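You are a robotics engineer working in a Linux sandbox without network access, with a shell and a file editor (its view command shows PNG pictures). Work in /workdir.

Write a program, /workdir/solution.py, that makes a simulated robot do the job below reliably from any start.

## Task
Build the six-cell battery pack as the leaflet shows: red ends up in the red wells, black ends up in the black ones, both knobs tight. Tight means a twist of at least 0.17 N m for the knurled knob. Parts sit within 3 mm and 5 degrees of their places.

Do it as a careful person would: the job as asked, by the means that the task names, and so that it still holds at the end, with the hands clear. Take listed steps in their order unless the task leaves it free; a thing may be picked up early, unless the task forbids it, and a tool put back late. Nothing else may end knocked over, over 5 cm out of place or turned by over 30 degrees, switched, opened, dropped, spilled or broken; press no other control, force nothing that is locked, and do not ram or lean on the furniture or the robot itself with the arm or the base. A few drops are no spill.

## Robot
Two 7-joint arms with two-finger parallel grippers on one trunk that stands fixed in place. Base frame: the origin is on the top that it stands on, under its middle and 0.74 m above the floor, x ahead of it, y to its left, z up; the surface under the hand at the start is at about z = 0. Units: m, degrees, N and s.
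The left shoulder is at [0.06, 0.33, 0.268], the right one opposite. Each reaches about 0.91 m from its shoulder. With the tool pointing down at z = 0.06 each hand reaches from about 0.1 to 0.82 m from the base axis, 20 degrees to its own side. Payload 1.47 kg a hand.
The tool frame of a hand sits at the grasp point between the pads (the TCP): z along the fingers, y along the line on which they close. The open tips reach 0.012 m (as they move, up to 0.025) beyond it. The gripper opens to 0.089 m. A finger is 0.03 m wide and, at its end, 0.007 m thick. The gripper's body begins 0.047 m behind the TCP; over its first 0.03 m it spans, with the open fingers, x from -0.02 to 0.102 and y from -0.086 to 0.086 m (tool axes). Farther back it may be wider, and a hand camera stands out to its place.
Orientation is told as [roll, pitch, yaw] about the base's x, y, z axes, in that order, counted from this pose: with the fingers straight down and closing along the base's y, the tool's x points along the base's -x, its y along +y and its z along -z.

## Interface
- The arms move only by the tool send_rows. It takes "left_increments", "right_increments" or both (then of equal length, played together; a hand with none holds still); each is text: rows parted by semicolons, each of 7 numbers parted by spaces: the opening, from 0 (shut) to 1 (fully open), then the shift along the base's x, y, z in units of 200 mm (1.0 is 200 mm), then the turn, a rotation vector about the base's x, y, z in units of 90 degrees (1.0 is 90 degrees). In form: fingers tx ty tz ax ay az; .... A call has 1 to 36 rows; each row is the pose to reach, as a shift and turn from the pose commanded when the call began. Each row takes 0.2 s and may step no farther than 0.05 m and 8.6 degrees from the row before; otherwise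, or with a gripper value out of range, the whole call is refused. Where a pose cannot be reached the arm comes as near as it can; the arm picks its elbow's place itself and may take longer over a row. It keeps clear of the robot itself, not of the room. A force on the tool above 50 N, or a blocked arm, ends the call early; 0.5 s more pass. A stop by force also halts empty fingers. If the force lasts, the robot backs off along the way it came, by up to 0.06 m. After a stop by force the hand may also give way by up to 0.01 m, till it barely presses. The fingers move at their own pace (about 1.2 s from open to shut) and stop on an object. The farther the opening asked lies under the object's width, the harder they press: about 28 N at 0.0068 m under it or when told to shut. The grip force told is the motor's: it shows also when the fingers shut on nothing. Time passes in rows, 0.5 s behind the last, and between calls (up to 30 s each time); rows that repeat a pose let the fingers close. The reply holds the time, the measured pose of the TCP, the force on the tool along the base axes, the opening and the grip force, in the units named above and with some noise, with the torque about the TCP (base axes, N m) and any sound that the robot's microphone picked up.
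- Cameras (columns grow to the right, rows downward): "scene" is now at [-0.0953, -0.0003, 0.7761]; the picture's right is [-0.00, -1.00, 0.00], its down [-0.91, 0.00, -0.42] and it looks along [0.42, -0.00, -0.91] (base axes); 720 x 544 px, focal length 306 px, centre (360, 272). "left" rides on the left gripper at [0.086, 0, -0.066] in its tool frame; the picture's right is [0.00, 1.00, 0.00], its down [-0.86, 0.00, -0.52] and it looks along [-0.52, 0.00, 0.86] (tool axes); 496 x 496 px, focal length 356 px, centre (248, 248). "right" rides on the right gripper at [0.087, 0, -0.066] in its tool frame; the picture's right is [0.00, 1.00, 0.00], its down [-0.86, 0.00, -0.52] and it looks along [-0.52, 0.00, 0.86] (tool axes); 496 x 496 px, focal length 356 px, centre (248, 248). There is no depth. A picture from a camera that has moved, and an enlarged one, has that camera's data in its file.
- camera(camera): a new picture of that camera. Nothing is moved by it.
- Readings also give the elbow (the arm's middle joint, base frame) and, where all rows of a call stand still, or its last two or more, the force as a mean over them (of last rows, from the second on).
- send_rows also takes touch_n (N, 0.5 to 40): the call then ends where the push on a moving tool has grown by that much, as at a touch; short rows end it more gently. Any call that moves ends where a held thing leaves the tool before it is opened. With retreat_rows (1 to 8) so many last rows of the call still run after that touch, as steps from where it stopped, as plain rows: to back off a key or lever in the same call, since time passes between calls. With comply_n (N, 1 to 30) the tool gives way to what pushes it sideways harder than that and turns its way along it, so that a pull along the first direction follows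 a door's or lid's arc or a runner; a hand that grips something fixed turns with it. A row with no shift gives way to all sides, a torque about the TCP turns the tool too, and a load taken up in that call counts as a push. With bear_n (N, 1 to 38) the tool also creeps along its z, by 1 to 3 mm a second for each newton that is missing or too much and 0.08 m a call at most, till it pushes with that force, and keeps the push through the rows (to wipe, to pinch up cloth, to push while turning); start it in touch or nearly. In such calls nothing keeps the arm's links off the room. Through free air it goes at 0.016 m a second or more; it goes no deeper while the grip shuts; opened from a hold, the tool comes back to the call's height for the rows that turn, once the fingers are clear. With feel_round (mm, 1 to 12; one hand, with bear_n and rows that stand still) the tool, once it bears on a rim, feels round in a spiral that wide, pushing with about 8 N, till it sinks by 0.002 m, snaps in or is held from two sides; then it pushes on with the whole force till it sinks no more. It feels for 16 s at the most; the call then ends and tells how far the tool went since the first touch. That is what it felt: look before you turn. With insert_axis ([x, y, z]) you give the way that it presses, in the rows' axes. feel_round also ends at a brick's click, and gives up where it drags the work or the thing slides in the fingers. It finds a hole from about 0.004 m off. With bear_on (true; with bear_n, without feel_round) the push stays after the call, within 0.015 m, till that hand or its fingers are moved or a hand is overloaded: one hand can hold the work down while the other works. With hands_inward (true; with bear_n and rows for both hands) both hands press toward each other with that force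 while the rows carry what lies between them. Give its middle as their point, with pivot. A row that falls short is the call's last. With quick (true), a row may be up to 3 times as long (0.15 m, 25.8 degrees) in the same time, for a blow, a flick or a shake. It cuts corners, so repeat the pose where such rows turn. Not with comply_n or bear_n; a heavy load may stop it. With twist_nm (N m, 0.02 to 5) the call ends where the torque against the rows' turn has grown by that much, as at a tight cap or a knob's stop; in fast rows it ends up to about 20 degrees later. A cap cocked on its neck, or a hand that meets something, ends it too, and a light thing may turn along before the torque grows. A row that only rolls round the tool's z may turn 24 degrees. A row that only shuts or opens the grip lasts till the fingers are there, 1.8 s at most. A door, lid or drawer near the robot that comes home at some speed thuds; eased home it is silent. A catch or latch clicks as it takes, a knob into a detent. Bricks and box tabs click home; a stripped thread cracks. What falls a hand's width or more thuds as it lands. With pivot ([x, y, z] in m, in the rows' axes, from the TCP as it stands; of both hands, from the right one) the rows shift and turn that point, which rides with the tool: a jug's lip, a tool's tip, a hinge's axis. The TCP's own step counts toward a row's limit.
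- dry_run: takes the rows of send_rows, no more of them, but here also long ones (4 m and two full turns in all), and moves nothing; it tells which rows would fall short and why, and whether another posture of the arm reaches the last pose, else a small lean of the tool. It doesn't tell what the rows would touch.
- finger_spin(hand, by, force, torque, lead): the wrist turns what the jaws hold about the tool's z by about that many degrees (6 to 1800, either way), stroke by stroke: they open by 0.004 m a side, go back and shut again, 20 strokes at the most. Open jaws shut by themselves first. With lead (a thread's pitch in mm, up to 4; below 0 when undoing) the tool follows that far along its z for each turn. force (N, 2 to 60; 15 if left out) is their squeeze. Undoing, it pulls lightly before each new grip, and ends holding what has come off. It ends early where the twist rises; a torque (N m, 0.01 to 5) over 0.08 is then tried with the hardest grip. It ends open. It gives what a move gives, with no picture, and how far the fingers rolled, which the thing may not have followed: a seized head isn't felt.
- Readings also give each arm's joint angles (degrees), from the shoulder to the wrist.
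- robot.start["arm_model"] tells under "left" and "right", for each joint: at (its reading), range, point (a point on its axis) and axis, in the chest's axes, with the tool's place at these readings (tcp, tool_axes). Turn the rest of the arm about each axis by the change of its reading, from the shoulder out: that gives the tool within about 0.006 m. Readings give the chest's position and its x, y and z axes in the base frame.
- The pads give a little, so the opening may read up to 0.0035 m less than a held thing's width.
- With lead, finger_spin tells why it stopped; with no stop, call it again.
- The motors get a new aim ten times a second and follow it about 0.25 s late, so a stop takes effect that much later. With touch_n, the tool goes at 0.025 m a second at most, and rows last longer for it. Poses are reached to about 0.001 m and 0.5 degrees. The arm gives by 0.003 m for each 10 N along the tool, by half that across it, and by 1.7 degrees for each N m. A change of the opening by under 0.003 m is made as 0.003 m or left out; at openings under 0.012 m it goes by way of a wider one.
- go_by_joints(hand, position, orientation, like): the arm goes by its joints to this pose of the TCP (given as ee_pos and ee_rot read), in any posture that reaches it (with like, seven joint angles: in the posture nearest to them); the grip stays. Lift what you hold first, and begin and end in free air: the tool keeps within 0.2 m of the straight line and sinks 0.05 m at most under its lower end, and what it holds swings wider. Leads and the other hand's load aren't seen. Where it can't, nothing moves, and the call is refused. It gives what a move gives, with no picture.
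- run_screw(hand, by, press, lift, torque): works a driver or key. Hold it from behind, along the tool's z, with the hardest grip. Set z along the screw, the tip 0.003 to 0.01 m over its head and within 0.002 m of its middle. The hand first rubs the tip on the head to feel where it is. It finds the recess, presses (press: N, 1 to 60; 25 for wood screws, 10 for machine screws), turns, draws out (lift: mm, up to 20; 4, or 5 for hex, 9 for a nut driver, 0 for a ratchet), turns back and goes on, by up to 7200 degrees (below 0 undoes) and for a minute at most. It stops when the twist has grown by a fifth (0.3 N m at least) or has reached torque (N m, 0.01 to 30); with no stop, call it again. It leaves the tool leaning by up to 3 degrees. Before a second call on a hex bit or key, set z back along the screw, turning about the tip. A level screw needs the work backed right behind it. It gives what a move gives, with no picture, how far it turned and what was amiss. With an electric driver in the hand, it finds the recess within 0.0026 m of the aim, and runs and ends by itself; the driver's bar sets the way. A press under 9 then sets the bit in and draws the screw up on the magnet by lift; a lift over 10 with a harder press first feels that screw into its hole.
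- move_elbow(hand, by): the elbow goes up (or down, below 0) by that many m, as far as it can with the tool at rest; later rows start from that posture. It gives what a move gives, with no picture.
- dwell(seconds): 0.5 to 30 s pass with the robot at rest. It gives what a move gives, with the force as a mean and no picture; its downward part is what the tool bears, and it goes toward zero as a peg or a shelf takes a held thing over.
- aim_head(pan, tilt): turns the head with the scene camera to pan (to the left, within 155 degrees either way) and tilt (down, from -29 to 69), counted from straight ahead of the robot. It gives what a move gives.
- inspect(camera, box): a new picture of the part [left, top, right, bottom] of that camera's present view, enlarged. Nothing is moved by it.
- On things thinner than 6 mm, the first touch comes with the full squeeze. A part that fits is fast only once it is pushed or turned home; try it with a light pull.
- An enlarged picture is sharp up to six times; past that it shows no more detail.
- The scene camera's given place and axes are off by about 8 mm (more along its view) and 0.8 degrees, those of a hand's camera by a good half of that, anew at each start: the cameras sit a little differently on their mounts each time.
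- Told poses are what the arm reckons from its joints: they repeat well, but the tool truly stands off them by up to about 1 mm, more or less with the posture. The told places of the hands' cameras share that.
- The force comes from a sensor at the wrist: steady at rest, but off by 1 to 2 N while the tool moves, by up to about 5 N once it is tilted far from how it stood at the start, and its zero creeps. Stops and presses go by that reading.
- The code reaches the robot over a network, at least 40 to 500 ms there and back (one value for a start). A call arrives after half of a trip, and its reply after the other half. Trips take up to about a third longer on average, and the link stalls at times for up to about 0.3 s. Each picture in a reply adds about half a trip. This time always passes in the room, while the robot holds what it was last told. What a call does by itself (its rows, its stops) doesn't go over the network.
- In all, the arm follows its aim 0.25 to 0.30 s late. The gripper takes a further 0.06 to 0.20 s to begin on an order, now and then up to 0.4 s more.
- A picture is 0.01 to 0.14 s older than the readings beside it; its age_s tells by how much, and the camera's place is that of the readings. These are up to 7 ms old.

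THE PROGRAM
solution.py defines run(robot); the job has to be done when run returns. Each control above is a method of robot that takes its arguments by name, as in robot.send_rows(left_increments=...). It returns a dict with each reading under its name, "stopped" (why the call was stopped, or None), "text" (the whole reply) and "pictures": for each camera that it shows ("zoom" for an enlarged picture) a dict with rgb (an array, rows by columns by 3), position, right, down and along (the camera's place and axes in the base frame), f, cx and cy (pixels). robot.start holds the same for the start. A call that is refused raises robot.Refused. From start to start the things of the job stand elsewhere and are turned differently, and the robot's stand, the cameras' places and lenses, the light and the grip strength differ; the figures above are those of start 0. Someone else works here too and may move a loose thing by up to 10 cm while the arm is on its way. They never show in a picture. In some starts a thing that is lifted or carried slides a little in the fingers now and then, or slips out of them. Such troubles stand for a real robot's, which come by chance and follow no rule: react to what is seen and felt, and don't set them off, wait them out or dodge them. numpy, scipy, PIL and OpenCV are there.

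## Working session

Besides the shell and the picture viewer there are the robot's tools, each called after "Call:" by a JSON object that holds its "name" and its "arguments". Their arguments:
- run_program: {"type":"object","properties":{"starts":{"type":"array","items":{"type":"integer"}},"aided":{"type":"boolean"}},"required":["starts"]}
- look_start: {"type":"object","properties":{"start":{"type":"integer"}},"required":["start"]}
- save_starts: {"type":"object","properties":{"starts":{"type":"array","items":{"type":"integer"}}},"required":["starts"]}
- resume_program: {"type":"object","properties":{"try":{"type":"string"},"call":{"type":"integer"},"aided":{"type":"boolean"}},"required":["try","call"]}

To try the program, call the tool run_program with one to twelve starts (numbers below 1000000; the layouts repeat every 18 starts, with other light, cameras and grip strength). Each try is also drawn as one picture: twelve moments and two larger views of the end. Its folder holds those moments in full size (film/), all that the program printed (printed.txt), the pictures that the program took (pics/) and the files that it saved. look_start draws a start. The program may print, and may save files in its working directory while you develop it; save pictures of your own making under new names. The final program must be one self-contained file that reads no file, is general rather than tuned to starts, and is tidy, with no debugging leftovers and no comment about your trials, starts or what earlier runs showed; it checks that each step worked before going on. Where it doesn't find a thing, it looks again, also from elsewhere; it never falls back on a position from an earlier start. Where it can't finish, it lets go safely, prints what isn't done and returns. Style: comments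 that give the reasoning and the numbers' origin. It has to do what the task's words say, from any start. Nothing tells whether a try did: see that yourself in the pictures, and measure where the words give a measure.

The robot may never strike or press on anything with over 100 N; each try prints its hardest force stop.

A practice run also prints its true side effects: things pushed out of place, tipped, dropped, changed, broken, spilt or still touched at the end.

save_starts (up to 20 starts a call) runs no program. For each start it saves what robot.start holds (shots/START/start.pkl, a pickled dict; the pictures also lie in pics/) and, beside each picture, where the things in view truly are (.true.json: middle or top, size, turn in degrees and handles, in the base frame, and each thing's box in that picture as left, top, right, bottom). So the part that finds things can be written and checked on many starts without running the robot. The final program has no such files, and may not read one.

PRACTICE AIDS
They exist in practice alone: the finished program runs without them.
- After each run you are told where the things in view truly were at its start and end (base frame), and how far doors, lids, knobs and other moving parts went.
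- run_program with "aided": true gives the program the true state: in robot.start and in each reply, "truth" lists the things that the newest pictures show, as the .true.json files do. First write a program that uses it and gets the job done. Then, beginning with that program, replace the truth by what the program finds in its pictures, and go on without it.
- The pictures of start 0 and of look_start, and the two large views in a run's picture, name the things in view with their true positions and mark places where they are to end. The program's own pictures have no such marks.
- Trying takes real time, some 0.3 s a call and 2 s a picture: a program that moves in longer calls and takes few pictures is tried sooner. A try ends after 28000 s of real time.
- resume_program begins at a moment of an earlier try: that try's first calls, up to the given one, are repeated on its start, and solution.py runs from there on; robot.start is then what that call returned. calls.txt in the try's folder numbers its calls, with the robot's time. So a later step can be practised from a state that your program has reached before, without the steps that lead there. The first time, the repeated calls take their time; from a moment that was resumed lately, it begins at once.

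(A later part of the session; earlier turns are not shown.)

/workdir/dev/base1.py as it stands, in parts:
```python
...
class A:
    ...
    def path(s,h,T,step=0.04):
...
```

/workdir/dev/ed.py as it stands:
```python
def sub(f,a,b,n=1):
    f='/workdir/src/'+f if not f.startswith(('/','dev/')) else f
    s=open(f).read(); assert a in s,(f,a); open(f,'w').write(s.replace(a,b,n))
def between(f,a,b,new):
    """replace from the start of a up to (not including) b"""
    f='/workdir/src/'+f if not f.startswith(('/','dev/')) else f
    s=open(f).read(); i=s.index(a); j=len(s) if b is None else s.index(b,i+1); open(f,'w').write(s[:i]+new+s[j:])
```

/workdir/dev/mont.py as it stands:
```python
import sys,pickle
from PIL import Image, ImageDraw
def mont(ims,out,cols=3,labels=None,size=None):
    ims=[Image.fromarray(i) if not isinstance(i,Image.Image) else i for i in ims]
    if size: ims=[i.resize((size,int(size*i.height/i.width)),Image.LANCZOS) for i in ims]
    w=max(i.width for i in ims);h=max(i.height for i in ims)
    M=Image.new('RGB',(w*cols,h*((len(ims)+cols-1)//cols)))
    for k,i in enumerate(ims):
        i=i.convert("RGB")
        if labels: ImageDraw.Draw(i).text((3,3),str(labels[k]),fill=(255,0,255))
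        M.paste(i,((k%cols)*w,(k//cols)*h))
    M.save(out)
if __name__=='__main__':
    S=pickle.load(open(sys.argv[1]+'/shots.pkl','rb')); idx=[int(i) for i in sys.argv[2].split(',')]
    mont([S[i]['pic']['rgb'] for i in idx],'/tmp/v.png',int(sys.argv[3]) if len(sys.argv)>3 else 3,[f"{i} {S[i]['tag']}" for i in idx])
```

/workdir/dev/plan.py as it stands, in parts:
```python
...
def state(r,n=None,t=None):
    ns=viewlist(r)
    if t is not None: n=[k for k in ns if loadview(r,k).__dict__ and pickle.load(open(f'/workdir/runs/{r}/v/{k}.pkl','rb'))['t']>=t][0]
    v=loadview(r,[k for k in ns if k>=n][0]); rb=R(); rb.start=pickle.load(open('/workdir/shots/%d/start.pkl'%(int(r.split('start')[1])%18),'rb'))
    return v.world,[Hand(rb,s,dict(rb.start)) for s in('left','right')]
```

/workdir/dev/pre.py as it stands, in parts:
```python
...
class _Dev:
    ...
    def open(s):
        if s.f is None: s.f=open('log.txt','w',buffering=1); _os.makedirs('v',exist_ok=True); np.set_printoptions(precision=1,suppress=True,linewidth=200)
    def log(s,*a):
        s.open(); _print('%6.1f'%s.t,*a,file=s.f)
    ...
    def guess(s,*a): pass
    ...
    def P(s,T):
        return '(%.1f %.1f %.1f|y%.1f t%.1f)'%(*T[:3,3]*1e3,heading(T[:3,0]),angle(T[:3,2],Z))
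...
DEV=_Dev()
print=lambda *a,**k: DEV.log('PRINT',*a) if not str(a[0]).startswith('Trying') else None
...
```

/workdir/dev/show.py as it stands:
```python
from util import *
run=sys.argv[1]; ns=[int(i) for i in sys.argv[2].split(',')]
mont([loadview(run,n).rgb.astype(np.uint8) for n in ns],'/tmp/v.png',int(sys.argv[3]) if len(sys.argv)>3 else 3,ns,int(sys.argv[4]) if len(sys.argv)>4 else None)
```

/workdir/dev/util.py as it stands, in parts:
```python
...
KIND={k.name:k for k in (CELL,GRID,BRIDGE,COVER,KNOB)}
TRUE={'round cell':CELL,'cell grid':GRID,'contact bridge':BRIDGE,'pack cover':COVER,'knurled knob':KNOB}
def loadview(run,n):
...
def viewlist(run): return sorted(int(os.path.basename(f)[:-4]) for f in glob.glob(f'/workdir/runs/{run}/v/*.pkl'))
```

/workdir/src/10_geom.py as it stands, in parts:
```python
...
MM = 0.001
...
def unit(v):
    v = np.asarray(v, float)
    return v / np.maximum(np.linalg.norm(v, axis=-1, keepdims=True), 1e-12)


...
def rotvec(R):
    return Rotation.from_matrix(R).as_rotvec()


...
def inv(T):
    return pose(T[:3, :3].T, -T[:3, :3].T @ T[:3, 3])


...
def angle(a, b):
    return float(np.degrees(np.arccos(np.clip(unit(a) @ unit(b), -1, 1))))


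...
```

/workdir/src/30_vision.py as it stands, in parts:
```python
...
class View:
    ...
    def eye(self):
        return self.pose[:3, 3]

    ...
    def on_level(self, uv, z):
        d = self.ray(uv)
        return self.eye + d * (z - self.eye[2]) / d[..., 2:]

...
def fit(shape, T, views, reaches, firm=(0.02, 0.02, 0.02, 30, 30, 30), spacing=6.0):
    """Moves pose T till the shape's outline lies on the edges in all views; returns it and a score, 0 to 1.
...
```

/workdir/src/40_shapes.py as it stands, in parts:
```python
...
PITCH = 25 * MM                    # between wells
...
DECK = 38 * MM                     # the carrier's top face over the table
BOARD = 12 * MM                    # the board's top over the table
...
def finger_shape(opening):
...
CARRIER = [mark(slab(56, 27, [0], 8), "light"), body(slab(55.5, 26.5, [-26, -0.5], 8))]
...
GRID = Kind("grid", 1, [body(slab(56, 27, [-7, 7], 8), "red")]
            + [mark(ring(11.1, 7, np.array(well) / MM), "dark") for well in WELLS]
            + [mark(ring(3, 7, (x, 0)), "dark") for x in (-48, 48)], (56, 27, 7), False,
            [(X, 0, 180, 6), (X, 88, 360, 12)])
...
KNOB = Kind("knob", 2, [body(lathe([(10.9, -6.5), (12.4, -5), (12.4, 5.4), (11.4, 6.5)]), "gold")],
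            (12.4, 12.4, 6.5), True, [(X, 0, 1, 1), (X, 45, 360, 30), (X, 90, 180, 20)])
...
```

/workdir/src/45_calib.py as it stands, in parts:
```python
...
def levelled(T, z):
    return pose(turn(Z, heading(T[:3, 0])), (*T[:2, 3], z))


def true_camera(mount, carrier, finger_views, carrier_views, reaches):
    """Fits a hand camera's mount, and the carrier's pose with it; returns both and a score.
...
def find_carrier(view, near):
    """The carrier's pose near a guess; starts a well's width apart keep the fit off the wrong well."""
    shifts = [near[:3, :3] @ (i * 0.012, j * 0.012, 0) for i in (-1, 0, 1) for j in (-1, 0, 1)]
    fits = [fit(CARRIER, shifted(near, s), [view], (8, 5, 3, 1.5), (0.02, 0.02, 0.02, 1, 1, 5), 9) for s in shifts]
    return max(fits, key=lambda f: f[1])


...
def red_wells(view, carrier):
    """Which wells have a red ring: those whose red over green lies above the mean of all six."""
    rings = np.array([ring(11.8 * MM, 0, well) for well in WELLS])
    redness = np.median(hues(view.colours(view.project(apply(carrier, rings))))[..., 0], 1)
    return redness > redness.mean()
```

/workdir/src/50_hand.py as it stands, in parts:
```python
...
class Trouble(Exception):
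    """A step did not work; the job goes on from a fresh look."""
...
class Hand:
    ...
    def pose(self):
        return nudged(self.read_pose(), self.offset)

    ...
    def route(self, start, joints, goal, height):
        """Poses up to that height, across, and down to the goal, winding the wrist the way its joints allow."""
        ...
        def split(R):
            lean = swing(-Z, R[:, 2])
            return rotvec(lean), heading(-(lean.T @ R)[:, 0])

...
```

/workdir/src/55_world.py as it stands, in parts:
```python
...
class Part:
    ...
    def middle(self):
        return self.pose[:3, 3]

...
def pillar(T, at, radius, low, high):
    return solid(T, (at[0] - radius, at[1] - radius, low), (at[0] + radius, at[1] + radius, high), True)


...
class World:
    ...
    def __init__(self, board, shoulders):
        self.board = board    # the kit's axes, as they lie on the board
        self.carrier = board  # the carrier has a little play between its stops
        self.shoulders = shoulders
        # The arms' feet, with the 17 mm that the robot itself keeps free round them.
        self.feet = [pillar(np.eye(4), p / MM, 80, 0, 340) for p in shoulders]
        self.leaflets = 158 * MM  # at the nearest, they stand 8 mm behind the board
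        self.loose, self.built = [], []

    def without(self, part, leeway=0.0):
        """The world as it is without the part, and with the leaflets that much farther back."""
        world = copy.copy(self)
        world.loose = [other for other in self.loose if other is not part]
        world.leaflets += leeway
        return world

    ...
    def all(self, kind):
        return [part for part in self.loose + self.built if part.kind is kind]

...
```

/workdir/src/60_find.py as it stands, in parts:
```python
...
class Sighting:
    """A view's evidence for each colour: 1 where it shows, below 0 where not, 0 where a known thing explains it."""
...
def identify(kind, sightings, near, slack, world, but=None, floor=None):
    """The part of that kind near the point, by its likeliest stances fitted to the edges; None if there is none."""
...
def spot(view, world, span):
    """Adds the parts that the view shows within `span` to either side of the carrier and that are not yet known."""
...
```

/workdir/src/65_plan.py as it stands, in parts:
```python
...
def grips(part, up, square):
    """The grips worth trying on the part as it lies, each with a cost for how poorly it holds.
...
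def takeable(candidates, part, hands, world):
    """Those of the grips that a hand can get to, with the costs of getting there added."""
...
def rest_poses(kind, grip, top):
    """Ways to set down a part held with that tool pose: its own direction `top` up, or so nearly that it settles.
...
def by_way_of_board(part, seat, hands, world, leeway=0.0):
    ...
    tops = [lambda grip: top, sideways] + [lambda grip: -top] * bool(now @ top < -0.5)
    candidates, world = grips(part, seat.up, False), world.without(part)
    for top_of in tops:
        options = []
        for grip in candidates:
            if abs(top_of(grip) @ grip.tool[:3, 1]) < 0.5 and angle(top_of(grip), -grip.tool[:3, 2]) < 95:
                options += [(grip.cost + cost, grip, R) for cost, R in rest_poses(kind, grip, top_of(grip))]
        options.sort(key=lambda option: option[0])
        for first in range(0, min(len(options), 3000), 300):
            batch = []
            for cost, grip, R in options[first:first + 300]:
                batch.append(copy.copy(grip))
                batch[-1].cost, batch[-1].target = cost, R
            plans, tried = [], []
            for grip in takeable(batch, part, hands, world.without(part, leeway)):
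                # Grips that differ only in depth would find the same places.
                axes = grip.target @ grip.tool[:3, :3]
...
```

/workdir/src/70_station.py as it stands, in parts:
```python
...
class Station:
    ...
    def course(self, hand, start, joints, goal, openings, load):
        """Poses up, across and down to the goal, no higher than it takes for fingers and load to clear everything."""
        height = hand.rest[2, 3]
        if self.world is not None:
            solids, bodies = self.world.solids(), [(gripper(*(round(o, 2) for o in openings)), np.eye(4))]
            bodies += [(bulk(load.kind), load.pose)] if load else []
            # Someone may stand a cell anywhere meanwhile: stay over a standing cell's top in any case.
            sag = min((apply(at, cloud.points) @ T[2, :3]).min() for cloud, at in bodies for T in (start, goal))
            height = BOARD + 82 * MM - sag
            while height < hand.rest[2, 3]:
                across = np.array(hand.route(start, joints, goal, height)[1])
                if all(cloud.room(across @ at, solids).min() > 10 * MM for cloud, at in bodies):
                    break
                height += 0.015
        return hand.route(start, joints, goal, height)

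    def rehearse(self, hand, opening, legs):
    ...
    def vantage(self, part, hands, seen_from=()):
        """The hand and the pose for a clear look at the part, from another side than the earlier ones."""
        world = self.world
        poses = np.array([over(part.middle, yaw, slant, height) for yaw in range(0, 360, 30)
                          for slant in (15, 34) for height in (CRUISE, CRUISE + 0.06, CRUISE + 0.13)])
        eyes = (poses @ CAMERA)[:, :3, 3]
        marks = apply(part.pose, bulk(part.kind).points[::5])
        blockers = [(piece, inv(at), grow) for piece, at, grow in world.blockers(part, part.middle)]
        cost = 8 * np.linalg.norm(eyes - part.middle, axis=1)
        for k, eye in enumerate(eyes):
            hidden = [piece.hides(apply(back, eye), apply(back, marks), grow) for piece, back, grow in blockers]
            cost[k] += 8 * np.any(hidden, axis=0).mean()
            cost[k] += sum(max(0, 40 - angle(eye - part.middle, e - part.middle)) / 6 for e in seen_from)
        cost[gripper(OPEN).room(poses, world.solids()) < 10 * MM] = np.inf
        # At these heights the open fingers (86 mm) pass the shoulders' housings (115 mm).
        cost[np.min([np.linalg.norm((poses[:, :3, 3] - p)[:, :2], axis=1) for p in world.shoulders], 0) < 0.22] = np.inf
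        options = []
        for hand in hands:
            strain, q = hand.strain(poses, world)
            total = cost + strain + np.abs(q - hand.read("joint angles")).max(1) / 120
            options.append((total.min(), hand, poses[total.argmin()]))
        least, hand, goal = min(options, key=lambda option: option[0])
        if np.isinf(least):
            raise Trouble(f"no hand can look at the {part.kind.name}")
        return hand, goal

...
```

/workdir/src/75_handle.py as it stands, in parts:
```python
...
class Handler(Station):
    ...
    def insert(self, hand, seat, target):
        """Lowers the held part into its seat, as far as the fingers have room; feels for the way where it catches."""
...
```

```bash
cd /workdir; export OMP_NUM_THREADS=1; awk '$1>=1340 && $1<=1710' runs/020_start43/log.txt | grep -v "view scene\|hole\|send_rows.*e0... *\(stops so far: .\)\?$" | cut -c1-250; rm -f /tmp/v.png; python3 dev/show.py 020_start43 $(awk '$1>=1687 && $1<=1704' runs/020_start43/log.txt | grep "view left" | awk '{print substr($2,2)}' | paste -sd,),$(awk '$1>=2006 && $1<=2024' runs/020_start43/log.txt | grep "view left" | awk '{print substr($2,2)}' | paste -sd,) 4
```

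```text
1343.6     .535 l finger_spin x1 {'hand': 'left', 'by': 720, 'force': 20, 'torque': 0.25, 'lead': 0.8} (270.2 17.3 138.6|y-132.4 t179.3) op 36.0 g 0 F [0.1 0.2 0.8] M [-6.  2.  1.] q [ 37 -11  18 144   6  46 -81] e0.56 the twist at the wrist rose to 
1345.1     .537 view left
1345.1 confirm d[-0.3 -0.2  0.8] r[ 0.5 -0.7 -0.1] 0.99
1345.1 DONE knob 1 (-47.8 -0.3 77.8|y-60.1 t0.9)
1348.5     .539 view left
1351.7     .541 view left
1351.7 examined knob (139.3 230.5 4.5|y1.5 t180.0) 0.99 was (139.0 231.3 12.4|y138.1 t90.6)
1366.1     .543 l go_by_joints x1 {'hand': 'left', 'position': [0.2804, 0.7321, 0.2998], 'orientation': [-0.3, 0.2, -135.0], 'like': [-61.12422821180758, -4.5154484755699595, 0.0, 110.26216348253152, -0.33914188882638874, 73.92390172197034, -16.03995
1366.1     .544 dry right hand would fall short: row 10, 11, 12, 13 (row 10: the arm would meet the other arm; short by 0.066 m and 3.0 degrees; no clear posture reaches the last pose from here; it does with the tool turned by [28.0, 0.0, -10.0] degr
1366.1     .545 dry right hand would fall short: row 11, 12, 13, 14 (row 11: the arm would meet the other arm; short by 0.059 m and 14.0 degrees; no clear posture reaches the last pose from here; it does with the tool turned by [20.0, 21.0, -7.0] deg
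1366.1     .546 dry right hand would fall short: row 10, 11 (row 10: the arm would meet the other arm; short by 0.019 m and 1.0 degrees; another posture of the arm reaches the last pose)
1398.5 nudged [-17.5 -30.3   0. ] [0.6 0.5 0.6]
1407.8 survey kn(126.7 208.2 12.4|y-171.2 t41.2)
1414.5     .560 view left
1419.7     .562 view left
1419.7 examined knob (127.9 209.1 4.8|y3.8 t180.0) 0.93 was (126.7 208.2 12.4|y-171.2 t41.2)
1436.8     .565 dry right hand would fall short: row 10, 11, 12, 13 (row 10: the arm would meet the other arm; short by 0.059 m and 3.0 degrees; another posture of the arm reaches the last pose)
1436.8     .566 dry right hand would fall short: row 11, 12, 13, 14 (row 11: the arm would meet the other arm; short by 0.053 m and 13.0 degrees; another posture of the arm reaches the last pose)
1472.8 nudged [ 0. 35.  0.] [0.3 0.5 1. ]
1482.5 survey kn(128.3 234.3 12.5|y154.4 t88.7)
1488.3     .582 view left
1491.3     .584 view left
1491.3 examined knob (128.9 233.6 4.1|y1.4 t180.0) 1.00 was (128.3 234.3 12.5|y154.4 t88.7)
1529.1 nudged [-30.3 -17.5   0. ] [0.4 0.1 1.2]
1538.9 survey kn(107.8 221.1 12.5|y125.6 t88.5)
1544.9     .600 view left
1548.1     .602 view left
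1548.1 examined knob (107.9 220.7 4.4|y2.5 t180.0) 0.99 was (107.8 221.1 12.5|y125.6 t88.5)
1570.5     .605 l send_rows x15  (82.0 205.7 301.8|y-60.2 t147.7) op 0.0 g 23 F [0.5 0.6 1. ] M [-15.   1.   6.] q [ 26 -51  29 139  12 119 -18] e0.49 stopped in row 12 (left hand): the arm was blocked (arm near the robot's body) stops so far: 1
1570.5 TROUBLE the left arm was stopped on its way: stopped in row 12 (left hand): the arm was blocked (arm near the robot's body); the commanded pose is now the measured one
1578.9     .607 l go_by_joints x1 {'hand': 'left', 'position': [0.2805, 0.7305, 0.2996], 'orientation': [-0.1, 0.0, -135.1], 'like': [-61.10030708383222, -4.408581766128019, 0.0, 110.11077809513532, -0.16076776384644645, 74.29174347951145, -16.098746
1578.9 survey kn(106.5 219.7 12.5|y-172.3 t40.3)
1584.9     .612 view left
1588.1     .614 view left
1588.1 examined knob (107.9 220.6 4.5|y0.3 t180.0) 0.98 was (106.5 219.7 12.5|y-172.3 t40.3)
1623.3 nudged [-30.3 -17.5   0. ] [0.5 0.7 1. ]
1633.5 survey kn(86.1 208.3 12.4|y88.6 t40.3)
1640.2     .628 view left
1641.7     .630 view left
1641.7 examined knob (87.1 209.1 3.1|y-0.6 t180.0) 0.98 was (86.1 208.3 12.4|y88.6 t40.3)
1663.4     .633 l send_rows x17  (88.6 160.3 301.8|y-55.0 t152.2) op 0.0 g 22 F [0.1 0.6 0.9] M [-16.  -3.   2.] q [  8 -56  41 134  20 119 -23] e0.46 stopped in row 11 (left hand): the arm was blocked (arm near the robot's body) stops so far: 2
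1663.4 TROUBLE the left arm was stopped on its way: stopped in row 11 (left hand): the arm was blocked (arm near the robot's body); the commanded pose is now the measured one
1671.4 survey kn(86.3 208.4 12.3|y88.2 t40.6)
1678.2     .639 view left
1679.6     .641 view left
1679.6 examined knob (88.4 208.3 5.3|y61.8 t70.9) 0.93 was (86.3 208.4 12.3|y88.2 t40.6)
1687.7     .643 dry right hand would fall short: row 11, 12, 13, 14 (row 11: the arm would meet the other arm; short by 0.027 m and 6.0 degrees; another posture of the arm reaches the last pose)
1687.7 STAGE knob l c13.3 w24 gap6 at[ 8.  0. 25.] lean-29/+0 yaw-30 -> (349 -150 t23) lean+16/+0 yaw-126
1703.7     .648 view left
1703.7 confirm d[-2.6  1.7  0. ] r[-0.1 -0.   0.4] 0.33
1703.7 TROUBLE the knob has moved
```

View /tmp/v.png

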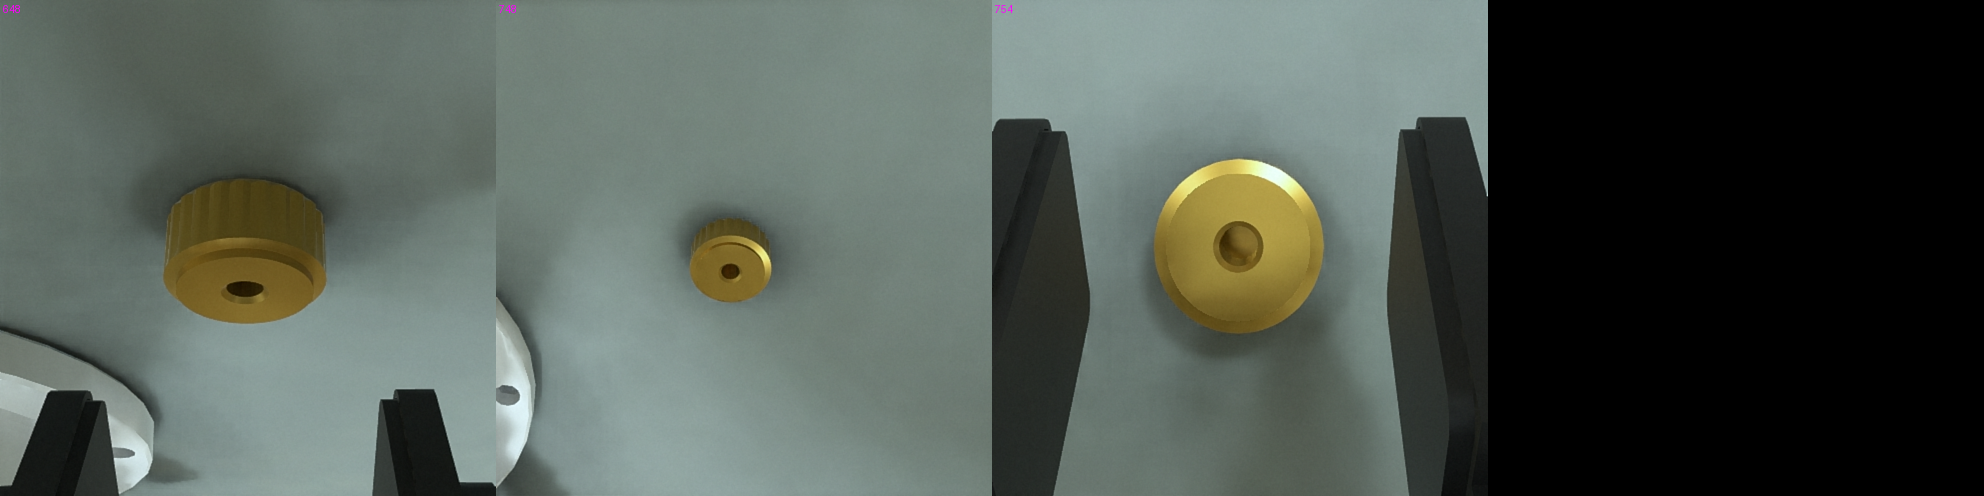

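```bash
cd /workdir; export OMP_NUM_THREADS=1; cat > /tmp/k1.py <<'E'
import sys; sys.path.insert(0,'/workdir/dev')
from plan import *
import collections
w,hands=state('020_start25',t=1440)
p=[p for p in w.loose if p.kind is KNOB][0]; print(DEV.P(p.pose))
opts=[]
for g in grips(p,1,False):
    top=unit(-g.tool[:3,2]*[1,1,0]+1e-9)
    if abs(top@g.tool[:3,1])<0.5 and angle(top,-g.tool[:3,2])<95:
        opts+=[(g.cost+c,g,R) for c,R in rest_poses(KNOB,g,top)]
opts.sort(key=lambda o:o[0]); print(len(opts))
ln=lambda g:int(round(np.degrees(np.arcsin((p.pose@g.tool)[2,0]))))
print(collections.Counter(ln(g) for _,g,_ in opts)); print(collections.Counter(ln(g) for _,g,_ in opts[:3000]))
T=[]
for c,g,R in opts:
    g=copy.copy(g); g.cost=c; g.target=R; T.append(g)
t=time.time(); ok=takeable(T,p,hands,w); print(len(ok),time.time()-t)
print(collections.Counter((g.hand.side,ln(g)) for g in ok))
for g in ok[:5]: print(g.cost,ln(g),np.round(inv(g.tool)[:3,3]*1e3))
rank={id(g.tool):k for k,g in reversed(list(enumerate(T)))}
print(sorted(rank[id(g.tool)] for g in ok)[:10])
E
python3 /tmp/k1.py
```

```text
(350.6 -131.3 18.4|y-29.9 t180.0)
5988
Counter({70: 984, -70: 984, 60: 816, -60: 816, -50: 792, -40: 492, 50: 480, -30: 432, -20: 192})
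Counter({70: 600, -70: 600, 60: 456, -60: 456, -50: 276, -40: 216, -30: 168, 50: 156, -20: 72})
6 1.4494855403900146
Counter({('right', 60): 5, ('left', 60): 1})
11.1918962159774 60 [-12.  -0.  23.]
11.509947097399117 60 [-12.  -0.  23.]
11.605981336969991 60 [-12.  -0.  23.]
12.944336617865108 60 [-12.  -0.  23.]
20.147673091088024 60 [-12.  -0.  23.]
[5896, 5896, 5900, 5918, 5922, 5927]
```

```bash
cd /workdir; grep -h " carrier d" runs/018_*/log.txt runs/020_*/log.txt | awk '{print $NF}' | sort -n | uniq -c | head -20; grep -h " carrier d" runs/018_*/log.txt runs/020_*/log.txt | wc -l; cat dev/det.py; grep -h "has moved" -B1 runs/01[3478]_*/log.txt runs/020_*/log.txt | grep -v "^--" | paste - - | cut -c1-150
```

```text
     11 0.00
      1 0.34
      1 0.37
      1 0.39
      1 0.44
      1 0.47
      1 0.48
      1 0.50
      1 0.57
      2 0.59
      2 0.61
      3 0.62
      2 0.63
      3 0.66
      3 0.67
      3 0.68
      1 0.70
      1 0.72
      2 0.75
      1 0.76
281
from util import *
import util
G=[]
util.DEV.guess=lambda k,n,p: G.append((k,n,p))
H=[]
util.DEV.hole=lambda r:H.append(round(float(r),2))
runs=sys.argv[1:] or [os.path.basename(r) for r in sorted(glob.glob('runs/00[78]*'))]
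def err(p,truth):
    c=[t for t in truth if TRUE.get(t['name']) is p.kind]
    if not c: return None,9,0
    t=min(c,key=lambda t:np.linalg.norm(p.middle-t['centre'])); return t,np.linalg.norm(p.middle-t['centre']),abs(p.tilt-t['tilt'])
for r in runs:
    V=[loadview(r,n) for n in viewlist(r)]; w=V[-1].world; w.loose=[]
    W={cam:white_of([v for v in V if v.cam==cam][-1 if cam=='scene' else 1],w.carrier) for cam in('scene','left','right')}
    for v in V: v.white=W[v.cam]
    S=[v for v in V if v.cam=='scene'][-2:]; truth={tuple(t['centre']):t for v in S for t in v.truth if t['name'] in TRUE}; truth=list(truth.values())
    t0=time.process_time(); G.clear(); H.clear()
    for v in S: spot(v,w,0.44)
    E=[err(p,truth) for p in w.loose]
    print(r,'n',len(w.loose),'/',len(truth),'%.1fs'%(time.process_time()-t0),'minscore %.2f'%min(p.score for p in w.loose),'err med %.1f'%(np.median([e[1] for e in E])*1e3),
      [(p.kind.name,round(float(e[1])*1e3),round(p.tilt),e[0]['tilt'],round(float(p.score),2)) for p,e in zip(w.loose,E) if e[1]>0.004 or e[2]>8],'MISS',[(t['name'][-4:],t['centre'],t['tilt']) for t in truth if t not in [e[0] for e in E]],'rej',[(k.name,round(float(p.score),2)) for k,n,p in G if p and p.score<0.5 and p.score>0.25])
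    L=[l.split() for l in open(f'runs/{r}/log.txt') if 'LOOK' in l]; out=[]
    for a,b in zip(L,L[1:]):
        if a[3:]!=b[3:]: continue
        c=np.array(a[4:7],float); kind=KIND[a[3]]; vs=[[v for v in V if v.n==int(x[2])][0] for x in(a,b)]
        old=min(w.all(kind),key=lambda p:np.linalg.norm(p.middle-c)); old=old if np.linalg.norm(old.middle-c)<0.02 else None
        H.clear();G.clear(); p=identify(kind,[Sighting(v,w,old) for v in vs],c+np.random.randn(3)*0.003,0.02,w,old)
        if p is None: out.append(f'{kind.name}#{a[2]} FAIL{G[-1][2] and round(G[-1][2].score,2)}'); continue
        d=np.linalg.norm(p.middle-c)*1e3
        out.append('%s%s %.1f %d/%s %.2f%s'%(kind.name[:2],'#'+a[2]+'!!' if d>2 or abs(p.tilt-int(a[7]))>4 or p.score<0.7 else '',d,round(p.tilt),a[7],p.score,' h%.2f'%H[-1] if H else ''))
    print('    ',' | '.join(out))
 993.2 confirm d[0. 0. 0.] r[0. 0. 0.] 0.00	 993.2 TROUBLE the knob has moved
 353.7 confirm d[0.5 0.5 0. ] r[-0.  -0.   0.2] 0.00	 353.7 TROUBLE the cell has moved
 749.0 confirm d[0. 0. 0.] r[0. 0. 0.] 0.00	 749.0 TROUBLE the bridge has moved
1147.3 confirm d[0. 0. 0.] r[0. 0. 0.] 0.00	1147.3 TROUBLE the knob has moved
 935.8 confirm d[0. 0. 0.] r[0. 0. 0.] 0.00	 935.8 TROUBLE the knob has moved
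 943.7 confirm d[0. 0. 0.] r[0. 0. 0.] 0.00	 943.7 TROUBLE the bridge has moved
1703.7 confirm d[-2.6  1.7  0. ] r[-0.1 -0.   0.4] 0.33	1703.7 TROUBLE the knob has moved
2023.0 confirm d[-0.8  0.5  0. ] r[-0.1  0.   0. ] 0.30	2023.0 TROUBLE the knob has moved
2185.3 confirm d[-1.2  1.   0. ] r[-0.  -0.  -0.2] 0.32	2185.3 TROUBLE the knob has moved
2258.0 confirm d[-1.3  1.   0. ] r[-0.  -0.1 -0.2] 0.33	2258.0 TROUBLE the knob has moved
2344.0 confirm d[-0.7  0.9  0. ] r[-0.1 -0.1  0.2] 0.29	2344.0 TROUBLE the knob has moved
2417.9 confirm d[-0.7  0.9  0. ] r[-0.1 -0.1  0.2] 0.27	2417.9 TROUBLE the knob has moved
 694.8 confirm d[0. 0. 0.] r[0. 0. 0.] 0.00	 694.8 TROUBLE the bridge has moved
 560.5 confirm d[ 0.3 -1.5  0. ] r[-0.   0.  -0.2] 0.03	 560.5 TROUBLE the grid has moved
1245.9 confirm d[0. 0. 0.] r[0. 0. 0.] 0.00	1245.9 TROUBLE the knob has moved
2297.2 confirm d[0. 0. 0.] r[0. 0. 0.] 0.00	2297.2 TROUBLE the knob has moved
```

```bash
cd /workdir; export OMP_NUM_THREADS=1; cp -r src /tmp/src_bak4; cat dev/ed.py; cat > /tmp/e1.py <<'E'
import sys; sys.path.insert(0,'/workdir/dev')
from ed import *
sub('55_world.py','''        world.loose = [other for other in self.loose if other is not part]
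''','''        world.loose, world.built = ([p for p in parts if p is not part] for parts in (self.loose, self.built))
''')
sub('55_world.py','''        # The arms' feet, with the 17 mm that the robot itself keeps free round them.
        self.feet = [pillar(np.eye(4), p / MM, 80, 0, 340) for p in shoulders]
''','''        # The arms' feet, with the 17 mm that the robot itself keeps free round them, and the shoulders' housings.
        self.feet = [pillar(np.eye(4), p / MM, *size) for p in shoulders for size in ((80, 0, 205), (115, 205, 335))]
''')
between('70_station.py','''            height = BOARD + 82 * MM - sag
''','''        return hand.route(start, joints, goal, height)
''','''            most = -np.inf
            for level in np.arange(min(BOARD + 82 * MM - sag, height), height + MM, 0.015):
                across = np.array(hand.route(start, joints, goal, level)[1])
                room = min(cloud.room(across @ at, solids).min() for cloud, at in bodies)
                if room > most + MM:
                    most, height = room, level
                if room > 10 * MM:
                    break
''')
sub('70_station.py','''        # At these heights the open fingers (86 mm) pass the shoulders' housings (115 mm).
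        cost[np.min([np.linalg.norm((poses[:, :3, 3] - p)[:, :2], axis=1) for p in world.shoulders], 0) < 0.22] = np.inf
''','')
sub('55_world.py','''        self.shoulders = shoulders
''','')
sub('65_plan.py','range(0, min(len(options), 3000), 300)','range(0, len(options), 300)')
E
python3 /tmp/e1.py; sed -n 25,48p src/70_station.py; grep -n shoulders src/*.py
```

```text
def sub(f,a,b,n=1):
    f='/workdir/src/'+f if not f.startswith(('/','dev/')) else f
    s=open(f).read(); assert a in s,(f,a); open(f,'w').write(s.replace(a,b,n))
def between(f,a,b,new):
    """replace from the start of a up to (not including) b"""
    f='/workdir/src/'+f if not f.startswith(('/','dev/')) else f
    s=open(f).read(); i=s.index(a); j=len(s) if b is None else s.index(b,i+1); open(f,'w').write(s[:i]+new+s[j:])
            if other is not hand or hand.askew > 50 and not hand.load:
                self.park(other)

    def course(self, hand, start, joints, goal, openings, load):
        """Poses up, across and down to the goal, no higher than it takes for fingers and load to clear everything."""
        height = hand.rest[2, 3]
        if self.world is not None:
            solids, bodies = self.world.solids(), [(gripper(*(round(o, 2) for o in openings)), np.eye(4))]
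            bodies += [(bulk(load.kind), load.pose)] if load else []
            # Someone may stand a cell anywhere meanwhile: stay over a standing cell's top in any case.
            sag = min((apply(at, cloud.points) @ T[2, :3]).min() for cloud, at in bodies for T in (start, goal))
            most = -np.inf
            for level in np.arange(min(BOARD + 82 * MM - sag, height), height + MM, 0.015):
                across = np.array(hand.route(start, joints, goal, level)[1])
                room = min(cloud.room(across @ at, solids).min() for cloud, at in bodies)
                if room > most + MM:
                    most, height = room, level
                if room > 10 * MM:
                    break
        return hand.route(start, joints, goal, height)

    def rehearse(self, hand, opening, legs):
        """Has the robot try the legs, each a goal and a load, without moving; returns the first goal out of reach."""
        poses, joints = [hand.pose], hand.read("joint angles")
src/55_world.py:114:    def __init__(self, board, shoulders):
src/55_world.py:117:        # The arms' feet, with the 17 mm that the robot itself keeps free round them, and the shoulders' housings.
src/55_world.py:118:        self.feet = [pillar(np.eye(4), p / MM, *size) for p in shoulders for size in ((80, 0, 205), (115, 205, 335))]
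```

```bash
cd /workdir; export OMP_NUM_THREADS=1; cat > /tmp/e2.py <<'E'
import sys; sys.path.insert(0,'/workdir/dev')
from ed import *
between('45_calib.py','def find_carrier','def white_of','''def find_carrier(view, near, steps=1):
    """The carrier's pose near a guess. Starts half a well apart, so many each way, keep the fit off the wrong well."""
    shifts = itertools.product(np.arange(-steps, steps + 1) * PITCH / 2, repeat=2)
    fits = [fit(CARRIER, near @ pose(None, (*s, 0)), [view], (8, 5, 3, 1.5), (0.02, 0.02, 0.02, 1, 1, 5), 9)
            for s in shifts]
    return max(fits, key=lambda f: f[1])


''')
between('70_station.py','''        carrier_views[-1].pose = carrier_views[-1].told @ mount''','''        # Each arm's reckoning''','''        carrier_views[1].pose = carrier_views[1].told @ mount
        # The head's camera, not yet trued, may be 40 mm off.
        carrier = find_carrier(carrier_views[1], world.carrier, 3)[0]
        mount, carrier, score = true_camera(mount, carrier, finger_views, carrier_views, (5, 3, 2, 1.2, 0.8))
        DEV.log("mount", hand.side, mount[:3, 3] / MM, np.degrees(rotvec(mount[:3, :3])), DEV.P(carrier), score)  # DEV
        if first:
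            world.board = world.carrier = levelled(carrier, DECK)
            self.red_wells = red_wells(carrier_views[1], carrier)
        if score < 0.72:  # one well off, four of the six still fit
            raise Trouble(f"the {hand.side} camera could not be trued")
''')
E
python3 /tmp/e2.py; cat > /tmp/c2.py <<'E'
import sys; sys.path.insert(0,'/workdir/dev')
from util import *
rng=np.random.default_rng(0)
for r in sorted(os.path.basename(r) for r in glob.glob('runs/020_*')+glob.glob('runs/018_*')):
    L=[l.split() for l in open(f'runs/{r}/log.txt') if 'view left' in l][:5]
    V=[loadview(r,int(l[1][1:])) for l in L]; cv,fv=V[:3],V[3:]
    for v in fv: v.fingers=[]
    F=[(v,finger_shape(v.opening)) for v in fv]; w=cv[0].world
    tries=[true_camera(pose(None,z*Z),w.carrier,F,[],(9,6,4,2.5,1.5)) for z in (-9*MM,0,9*MM)]
    m0=max(tries,key=lambda t:t[2])[0]; out=[]; t=time.process_time()
    tr=[t for t in loadview(r,viewlist(r)[0]).truth if t['name']=='pack kit board'][0]['centre']
    true=np.array([tr[0]-0.03,tr[1],DECK])
    for k in range(3):
        g=w.carrier.copy()
        if k: g[:3,3]=true+np.append(rng.choice([-1,1],2)*rng.uniform(15,38,2)*MM,0)
        cv[1].pose=cv[1].told@m0
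        c,s0=find_carrier(cv[1],g,3)
        m,c,s=true_camera(m0,c,F,cv,(5,3,2,1.2,0.8))
        out.append('%s->%.1f %.2f %.2f'%(np.round((g[:2,3]-true[:2])*1e3),np.linalg.norm(c[:2,3]-true[:2])*1e3,s0,s))
    print(r,*out,'%.1fs'%(time.process_time()-t),sep=' | ')
E
python3 /tmp/c2.py
```

```text
Traceback (most recent call last):
  File "/tmp/c2.py", line 11, in <module>
    tr=[t for t in loadview(r,viewlist(r)[0]).truth if t['name']=='pack kit board'][0]['centre']
       ~~~~~~~~~~~~~~~~~~~~~~~~~~~~~~~~~~~~~~~~~~~~~~~~~~~~~~~~~~~~~~~~~~~~~~~~~~~~^^^
IndexError: list index out of range
```

```bash
cd /workdir; export OMP_NUM_THREADS=1; sed -i "s|    tr=\[t for.*|    tr=[t for n in viewlist(r)[:12] for t in loadview(r,n).truth or [] if t['name']=='pack kit board'][0]['centre']|" /tmp/c2.py; python3 /tmp/c2.py
```

```text
018_start20 | [ -6. -14.]->0.4 0.98 0.96 | [21. 16.]->0.4 0.98 0.96 | [-34. -36.]->0.4 0.98 0.96 | 2.1s
018_start23 | [ -1. -14.]->0.9 0.91 0.95 | [32. 28.]->0.9 0.90 0.95 | [34. 15.]->0.9 0.90 0.95 | 1.9s
018_start24 | [16. -5.]->0.4 0.98 0.91 | [-16.  32.]->0.4 0.98 0.91 | [ 35. -27.]->0.4 0.98 0.91 | 2.3s
018_start25 | [-11.  -0.]->0.9 0.98 0.95 | [-25. -16.]->0.9 0.98 0.95 | [-30. -30.]->0.9 0.98 0.95 | 2.0s
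018_start27 | [8. 8.]->0.3 0.94 0.90 | [-24.  38.]->0.3 0.94 0.90 | [31. 30.]->0.3 0.94 0.90 | 2.0s
018_start31 | [-10.  -3.]->0.6 0.94 0.91 | [24. 18.]->0.6 0.94 0.91 | [27. 22.]->0.6 0.94 0.91 | 1.9s
018_start32 | [14.  4.]->0.6 0.92 0.94 | [-35. -36.]->0.6 0.92 0.94 | [ 28. -22.]->0.6 0.92 0.94 | 2.2s
018_start33 | [12.  9.]->0.1 0.93 0.94 | [23. 24.]->0.1 0.93 0.94 | [-20.  29.]->0.1 0.93 0.94 | 2.2s
018_start34 | [-18. -15.]->0.8 0.96 0.93 | [-34. -33.]->0.8 0.96 0.93 | [-35. -16.]->0.8 0.96 0.93 | 2.2s
018_start37 | [-14.  -3.]->0.3 0.97 0.92 | [ 18. -25.]->0.3 0.97 0.92 | [20. 16.]->0.3 0.97 0.92 | 2.4s
018_start40 | [-7.  7.]->0.6 0.91 0.93 | [ 20. -17.]->0.6 0.91 0.93 | [22. 30.]->0.6 0.91 0.93 | 2.2s
018_start54 | [-6. -8.]->0.5 0.98 0.94 | [ 37. -23.]->0.5 0.97 0.94 | [ 29. -36.]->0.5 0.98 0.94 | 2.2s
020_start25 | [-11.  -0.]->1.1 0.98 0.95 | [-37. -26.]->1.1 0.98 0.95 | [-29. -38.]->1.1 0.98 0.95 | 2.2s
020_start27 | [8. 8.]->0.4 0.93 0.84 | [26. 32.]->0.4 0.93 0.84 | [-27. -33.]->0.4 0.93 0.84 | 2.0s
020_start38 | [-3.  0.]->0.2 0.97 0.96 | [-32. -31.]->0.2 0.97 0.96 | [18. 32.]->0.2 0.97 0.96 | 1.8s
020_start39 | [0. 0.]->0.6 0.90 0.90 | [37. 15.]->0.6 0.90 0.90 | [-38.  37.]->0.6 0.90 0.90 | 1.8s
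020_start43 | [1. 7.]->0.9 0.97 0.95 | [-37. -35.]->0.9 0.97 0.95 | [-26.  20.]->0.9 0.97 0.95 | 1.9s
020_start45 | [-10.  26.]->1.0 0.92 0.95 | [36. 21.]->1.0 0.92 0.95 | [-25.  36.]->1.0 0.92 0.95 | 2.2s
020_start46 | [-1. 15.]->0.8 0.93 0.95 | [ 32. -29.]->0.8 0.93 0.95 | [ 32. -15.]->0.8 0.93 0.95 | 2.0s
020_start48 | [-7. 11.]->0.4 0.92 0.94 | [-27.  36.]->0.4 0.92 0.94 | [-34. -17.]->0.4 0.92 0.94 | 2.0s
020_start51 | [-6.  8.]->0.9 0.96 0.94 | [ 25. -37.]->0.9 0.96 0.94 | [-21.  21.]->0.9 0.96 0.94 | 2.0s
020_start58 | [ 6. -1.]->0.8 0.92 0.95 | [-20.  18.]->0.8 0.92 0.95 | [ 28. -28.]->0.8 0.92 0.95 | 2.3s
020_start61 | [ 5. -2.]->0.6 0.93 0.94 | [28. 22.]->0.6 0.93 0.94 | [-34. -29.]->0.6 0.93 0.94 | 2.0s
020_start63 | [-0.  4.]->0.5 0.92 0.94 | [23. 28.]->0.5 0.92 0.94 | [-35.  18.]->0.5 0.92 0.94 | 2.0s
```

```bash
cd /workdir; export OMP_NUM_THREADS=1; nproc; cat > dev/reg.py <<'E'
"""offline regression of surveys and examinations over recorded runs: reg.py 'glob'"""
from util import *
import multiprocessing as mp
def err(p,truth):
    c=[t for t in truth if TRUE.get(t['name']) is p.kind]
    if not c: return None,9,0
    t=min(c,key=lambda t:np.linalg.norm(p.middle-t['centre']))
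    dt=abs(p.tilt-t['tilt'])
    if p.kind is GRID: dt=min(dt,abs(180-p.tilt-t['tilt']))
    return t,np.linalg.norm(p.middle-t['centre']),dt
def one(r):
    out=[]; views=[]; E=[]; t0=time.process_time(); ns=0; SE=[]
    for l in open(f'/workdir/runs/{r}/log.txt'):
        a=l.split()
        if len(a)>3 and a[2]=='view': views.append(int(a[1][1:]))
        elif len(a)>2 and (a[1]=='examined' or 'not where it was seen' in l):
            V=[loadview(r,n) for n in views[-2:]]; w=V[-1].world
            if not V[0].truth: continue
            if a[1]=='examined':
                kind=KIND[a[2]]; was=np.array(l.split('was (')[1].split('|')[0].split(),float)*MM
            else: kind=KIND[a[3]]; was=V[0].on_level(V[0].size/2,0.03)
            old=min([p for p in w.loose if p.kind is kind],key=lambda p:np.linalg.norm(p.middle-was))
            p=identify(kind,[Sighting(v,w,old) for v in V],old.middle,0.018,w,old)
            if p is None:
                t,d,_=err(old,V[0].truth+V[1].truth)
                if d<0.03: out.append(f'X#{views[-1]} {kind.name} NONE true {t["centre"]} t{t["tilt"]}')
                continue
            t,d,dt=err(p,V[0].truth+V[1].truth); E.append((d,abs(p.middle[2]-t['centre'][2]) if t else 0))
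            if d>0.0027 or dt>5: out.append(f'X#{views[-1]} {kind.name} {DEV.P(p.pose)} {p.score:.2f} true {t and (t["centre"],t["tilt"])}')
        elif len(a)>1 and a[1]=='survey':
            V=[loadview(r,n) for n in views[-3:]]
            if any(v.cam!='scene' or not v.truth for v in V): continue
            w=V[0].world; ns+=1
            for v in V: spot(v,w,0.44)
            truth=list({tuple(t['centre']):t for v in V for t in v.truth if t['name'] in TRUE}.values())
            Es=[err(p,truth) for p in w.loose]
            bad=[f'{p.kind.name}{DEV.P(p.pose)}{p.score:.2f} d{e[1]*1e3:.0f}' for p,e in zip(w.loose,Es) if e[1]>0.012 or (e[2]>25 and p.kind is not KNOB)]
            miss=[(t['name'].split()[-1],t['centre'],t['tilt']) for t in truth if all(np.linalg.norm(p.middle-t['centre'])>0.012 for p in w.loose+w.built if p.kind is TRUE[t['name']])]
            if bad or miss: out.append(f'S#{views[-1]} {bad} miss {miss}')
    E=np.array(E or [(0,0)])*1e3
    return f'{r}: {len(E)} ex, med {np.median(E[:,0]):.1f} z90 {np.percentile(E[:,1],90):.1f}; {ns} surveys; {time.process_time()-t0:.0f}s'+''.join('\n    '+o[:230] for o in out)
if __name__=='__main__':
    runs=sorted(os.path.basename(r) for g in sys.argv[1:] for r in glob.glob('/workdir/runs/'+g))
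    with mp.Pool(os.cpu_count()) as P:
        for s in P.imap(one,runs): print(s,flush=True)
E
cd dev; time python3 reg.py '018_*' '020_*' > /tmp/reg0.txt; cat /tmp/reg0.txt
```

```text
1
018_start20: 20 ex, med 0.7 z90 0.9; 8 surveys; 20s
018_start23: 16 ex, med 1.0 z90 0.8; 9 surveys; 22s
018_start24: 17 ex, med 0.6 z90 0.8; 9 surveys; 26s
018_start25: 48 ex, med 1.2 z90 0.3; 7 surveys; 34s
018_start27: 25 ex, med 0.6 z90 0.5; 13 surveys; 36s
018_start31: 14 ex, med 0.7 z90 0.7; 6 surveys; 15s
018_start32: 17 ex, med 0.6 z90 0.6; 8 surveys; 19s
018_start33: 18 ex, med 0.7 z90 1.1; 7 surveys; 18s
    S#44 [] miss [('cell', [0.405, 0.15, 0.047], 180)]
018_start34: 15 ex, med 0.6 z90 0.8; 6 surveys; 19s
018_start37: 16 ex, med 0.5 z90 0.9; 8 surveys; 18s
    S#155 [] miss [('bridge', [0.257, -0.385, 0.018], 0)]
    S#276 [] miss [('bridge', [0.257, -0.385, 0.018], 0)]
018_start40: 16 ex, med 0.9 z90 0.6; 6 surveys; 18s
018_start54: 23 ex, med 0.9 z90 0.8; 10 surveys; 26s
    S#44 [] miss [('knob', [0.397, 0.282, 0.019], 0)]
    S#63 [] miss [('knob', [0.397, 0.282, 0.019], 0)]
    S#188 [] miss [('knob', [0.397, 0.282, 0.019], 0)]
    S#207 ['cell(286.7 -176.6 22.2|y-90.6 t90.1)0.68 d14'] miss [('cell', [0.282, -0.174, 0.035], 68), ('knob', [0.397, 0.282, 0.019], 0)]
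    S#272 [] miss [('knob', [0.397, 0.282, 0.019], 0)]
020_start25: 40 ex, med 1.0 z90 0.7; 8 surveys; 29s
    X#722 knob (351.0 -150.5 17.6|y0.7 t170.4) 0.77 true ([0.35, -0.15, 0.019], 180)
020_start27: 13 ex, med 0.5 z90 0.7; 21 surveys; 41s
    S#420 ['cover(483.2 174.2 4.4|y89.1 t180.0)0.67 d262'] miss [('cover', [0.366, -0.053, 0.06], 55)]
    S#431 [] miss [('cover', [0.366, -0.053, 0.06], 55)]
    S#434 [] miss [('cover', [0.366, -0.053, 0.06], 55)]
    S#439 [] miss [('cover', [0.366, -0.053, 0.06], 55)]
    S#456 [] miss [('cover', [0.366, -0.053, 0.06], 55)]
    S#459 ['cover(483.3 174.5 4.4|y89.1 t180.0)0.67 d262'] miss [('cover', [0.366, -0.053, 0.06], 55)]
    S#467 ['cover(483.3 173.9 4.3|y89.1 t180.0)0.67 d261'] miss [('cover', [0.366, -0.053, 0.06], 55)]
    S#475 ['cover(483.2 175.2 4.5|y89.1 t180.0)0.67 d262'] miss [('cover', [0.366, -0.053, 0.06], 55)]
    S#483 [] miss [('cover', [0.366, -0.053, 0.06], 55)]
    S#486 ['cover(483.2 174.6 4.5|y89.1 t180.0)0.67 d262'] miss [('cover', [0.366, -0.053, 0.06], 55)]
    S#495 [] miss [('cover', [0.366, -0.053, 0.06], 55)]
    S#498 ['cover(483.3 174.1 4.4|y89.1 t180.0)0.67 d262'] miss [('cover', [0.366, -0.053, 0.06], 55)]
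    S#506 [] miss [('cover', [0.366, -0.053, 0.06], 55)]
    S#509 [] miss [('cover', [0.366, -0.053, 0.06], 55)]
    S#514 [] miss [('cover', [0.366, -0.053, 0.06], 55)]
    S#568 ['cover(483.2 174.5 4.5|y89.1 t180.0)0.67 d262'] miss [('cover', [0.366, -0.053, 0.06], 55)]
020_start38: 20 ex, med 0.8 z90 1.5; 6 surveys; 19s
020_start39: 23 ex, med 0.7 z90 0.8; 10 surveys; 30s
020_start43: 33 ex, med 1.8 z90 3.3; 37 surveys; 26s
    X#541 knob (139.3 230.5 4.5|y1.5 t180.0) 0.99 true ([0.14, 0.232, 0.007], 180)
    X#584 knob (128.9 233.6 4.1|y1.4 t180.0) 1.00 true ([0.13, 0.235, 0.007], 180)
    X#602 knob (107.9 220.7 4.4|y2.5 t180.0) 0.99 true ([0.109, 0.222, 0.007], 180)
    X#614 knob (107.9 220.6 4.5|y0.3 t180.0) 0.98 true ([0.109, 0.222, 0.007], 180)
    X#630 knob (87.1 209.1 3.1|y-0.6 t180.0) 0.98 true ([0.089, 0.21, 0.007], 180)
    X#641 knob (88.4 208.3 5.3|y61.8 t70.9) 0.93 true ([0.089, 0.21, 0.007], 180)
    X#657 knob (87.5 209.1 3.7|y-1.6 t180.0) 0.98 true ([0.089, 0.21, 0.007], 180)
    X#675 knob (67.0 197.3 3.3|y2.0 t180.0) 0.93 true ([0.068, 0.198, 0.007], 180)
    X#693 knob (45.9 185.0 3.7|y-0.7 t180.0) 0.96 true ([0.047, 0.186, 0.007], 180)
    X#711 knob (57.6 205.2 3.0|y-2.7 t180.0) 0.96 true ([0.059, 0.206, 0.007], 180)
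    S#726 [] miss [('knob', [0.039, 0.194, 0.007], 180)]
    S#729 [] miss [('knob', [0.039, 0.194, 0.007], 180)]
    S#734 [] miss [('knob', [0.039, 0.194, 0.007], 180)]
    X#748 knob (38.9 191.8 6.2|y58.5 t74.0) 0.86 true ([0.039, 0.194, 0.007], 180)
    S#760 [] miss [('knob', [0.039, 0.194, 0.007], 180)]
    S#763 [] miss [('knob', [0.039, 0.194, 0.007], 180)]
    S#768 [] miss [('knob', [0.039, 0.194, 0.007], 180)]
    S#795 [] miss [('knob', [0.039, 0.194, 0.007], 180)]
    S#798 [] miss [('knob', [0.039, 0.194, 0.007], 180)]
    S#803 [] miss [('knob', [0.039, 0.194, 0.007], 180)]
    X#826 knob (39.6 191.2 7.9|y57.9 t73.7) 0.86 true ([0.039, 0.194, 0.007], 180)
    S#838 [] miss [('knob', [0.039, 0.194, 0.007], 180)]
    S#841 [] miss [('knob', [0.039, 0.194, 0.007], 180)]
    S#846 [] miss [('knob', [0.039, 0.194, 0.007], 180)]
    X#860 knob (39.4 191.5 7.0|y62.0 t74.0) 0.91 true ([0.039, 0.194, 0.007], 180)
    S#872 [] miss [('knob', [0.039, 0.194, 0.007], 180)]
    S#875 [] miss [('knob', [0.039, 0.194, 0.007], 180)]
    S#880 [] miss [('knob', [0.039, 0.194, 0.007], 180)]
    X#894 knob (40.2 190.9 8.2|y62.5 t74.2) 0.91 true ([0.039, 0.194, 0.007], 180)
    S#908 [] miss [('knob', [0.039, 0.194, 0.007], 180)]
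    S#911 [] miss [('knob', [0.039, 0.194, 0.007], 180)]
    S#916 [] miss [('knob', [0.039, 0.194, 0.007], 180)]
    X#930 knob (40.7 190.5 9.4|y59.4 t74.5) 0.88 true ([0.039, 0.194, 0.007], 180)
020_start45: 1 ex, med 0.0 z90 0.0; 0 surveys; 0s
020_start46: 17 ex, med 1.0 z90 0.9; 8 surveys; 17s
020_start48: 16 ex, med 0.7 z90 0.8; 7 surveys; 18s
    S#272 ['grid(391.8 -97.8 39.4|y89.0 t93.3)0.51 d23'] miss [('grid', [0.403, -0.099, 0.019], 0)]
020_start51: 19 ex, med 0.9 z90 0.7; 12 surveys; 22s
    S#45 [] miss [('cell', [0.405, 0.21, 0.047], 180), ('cell', [0.405, 0.15, 0.047], 180)]
    S#138 [] miss [('cell', [0.405, 0.21, 0.047], 180), ('cell', [0.405, 0.15, 0.047], 180)]
    S#171 [] miss [('cell', [0.405, 0.21, 0.047], 180), ('cell', [0.405, 0.15, 0.047], 180)]
    S#176 [] miss [('cell', [0.405, 0.21, 0.047], 180), ('cell', [0.405, 0.15, 0.047], 180)]
    S#538 [] miss [('knob', [0.39, -0.054, 0.019], 0)]
    S#541 [] miss [('knob', [0.39, -0.054, 0.019], 0)]
    S#546 [] miss [('knob', [0.39, -0.054, 0.019], 0)]
020_start58: 18 ex, med 1.0 z90 0.8; 6 surveys; 17s
020_start61: 41 ex, med 0.7 z90 0.9; 11 surveys; 34s
020_start63: 17 ex, med 0.9 z90 1.2; 6 surveys; 16s
real	4m39.599s
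user	8m58.506s
sys	0m2.172s
```

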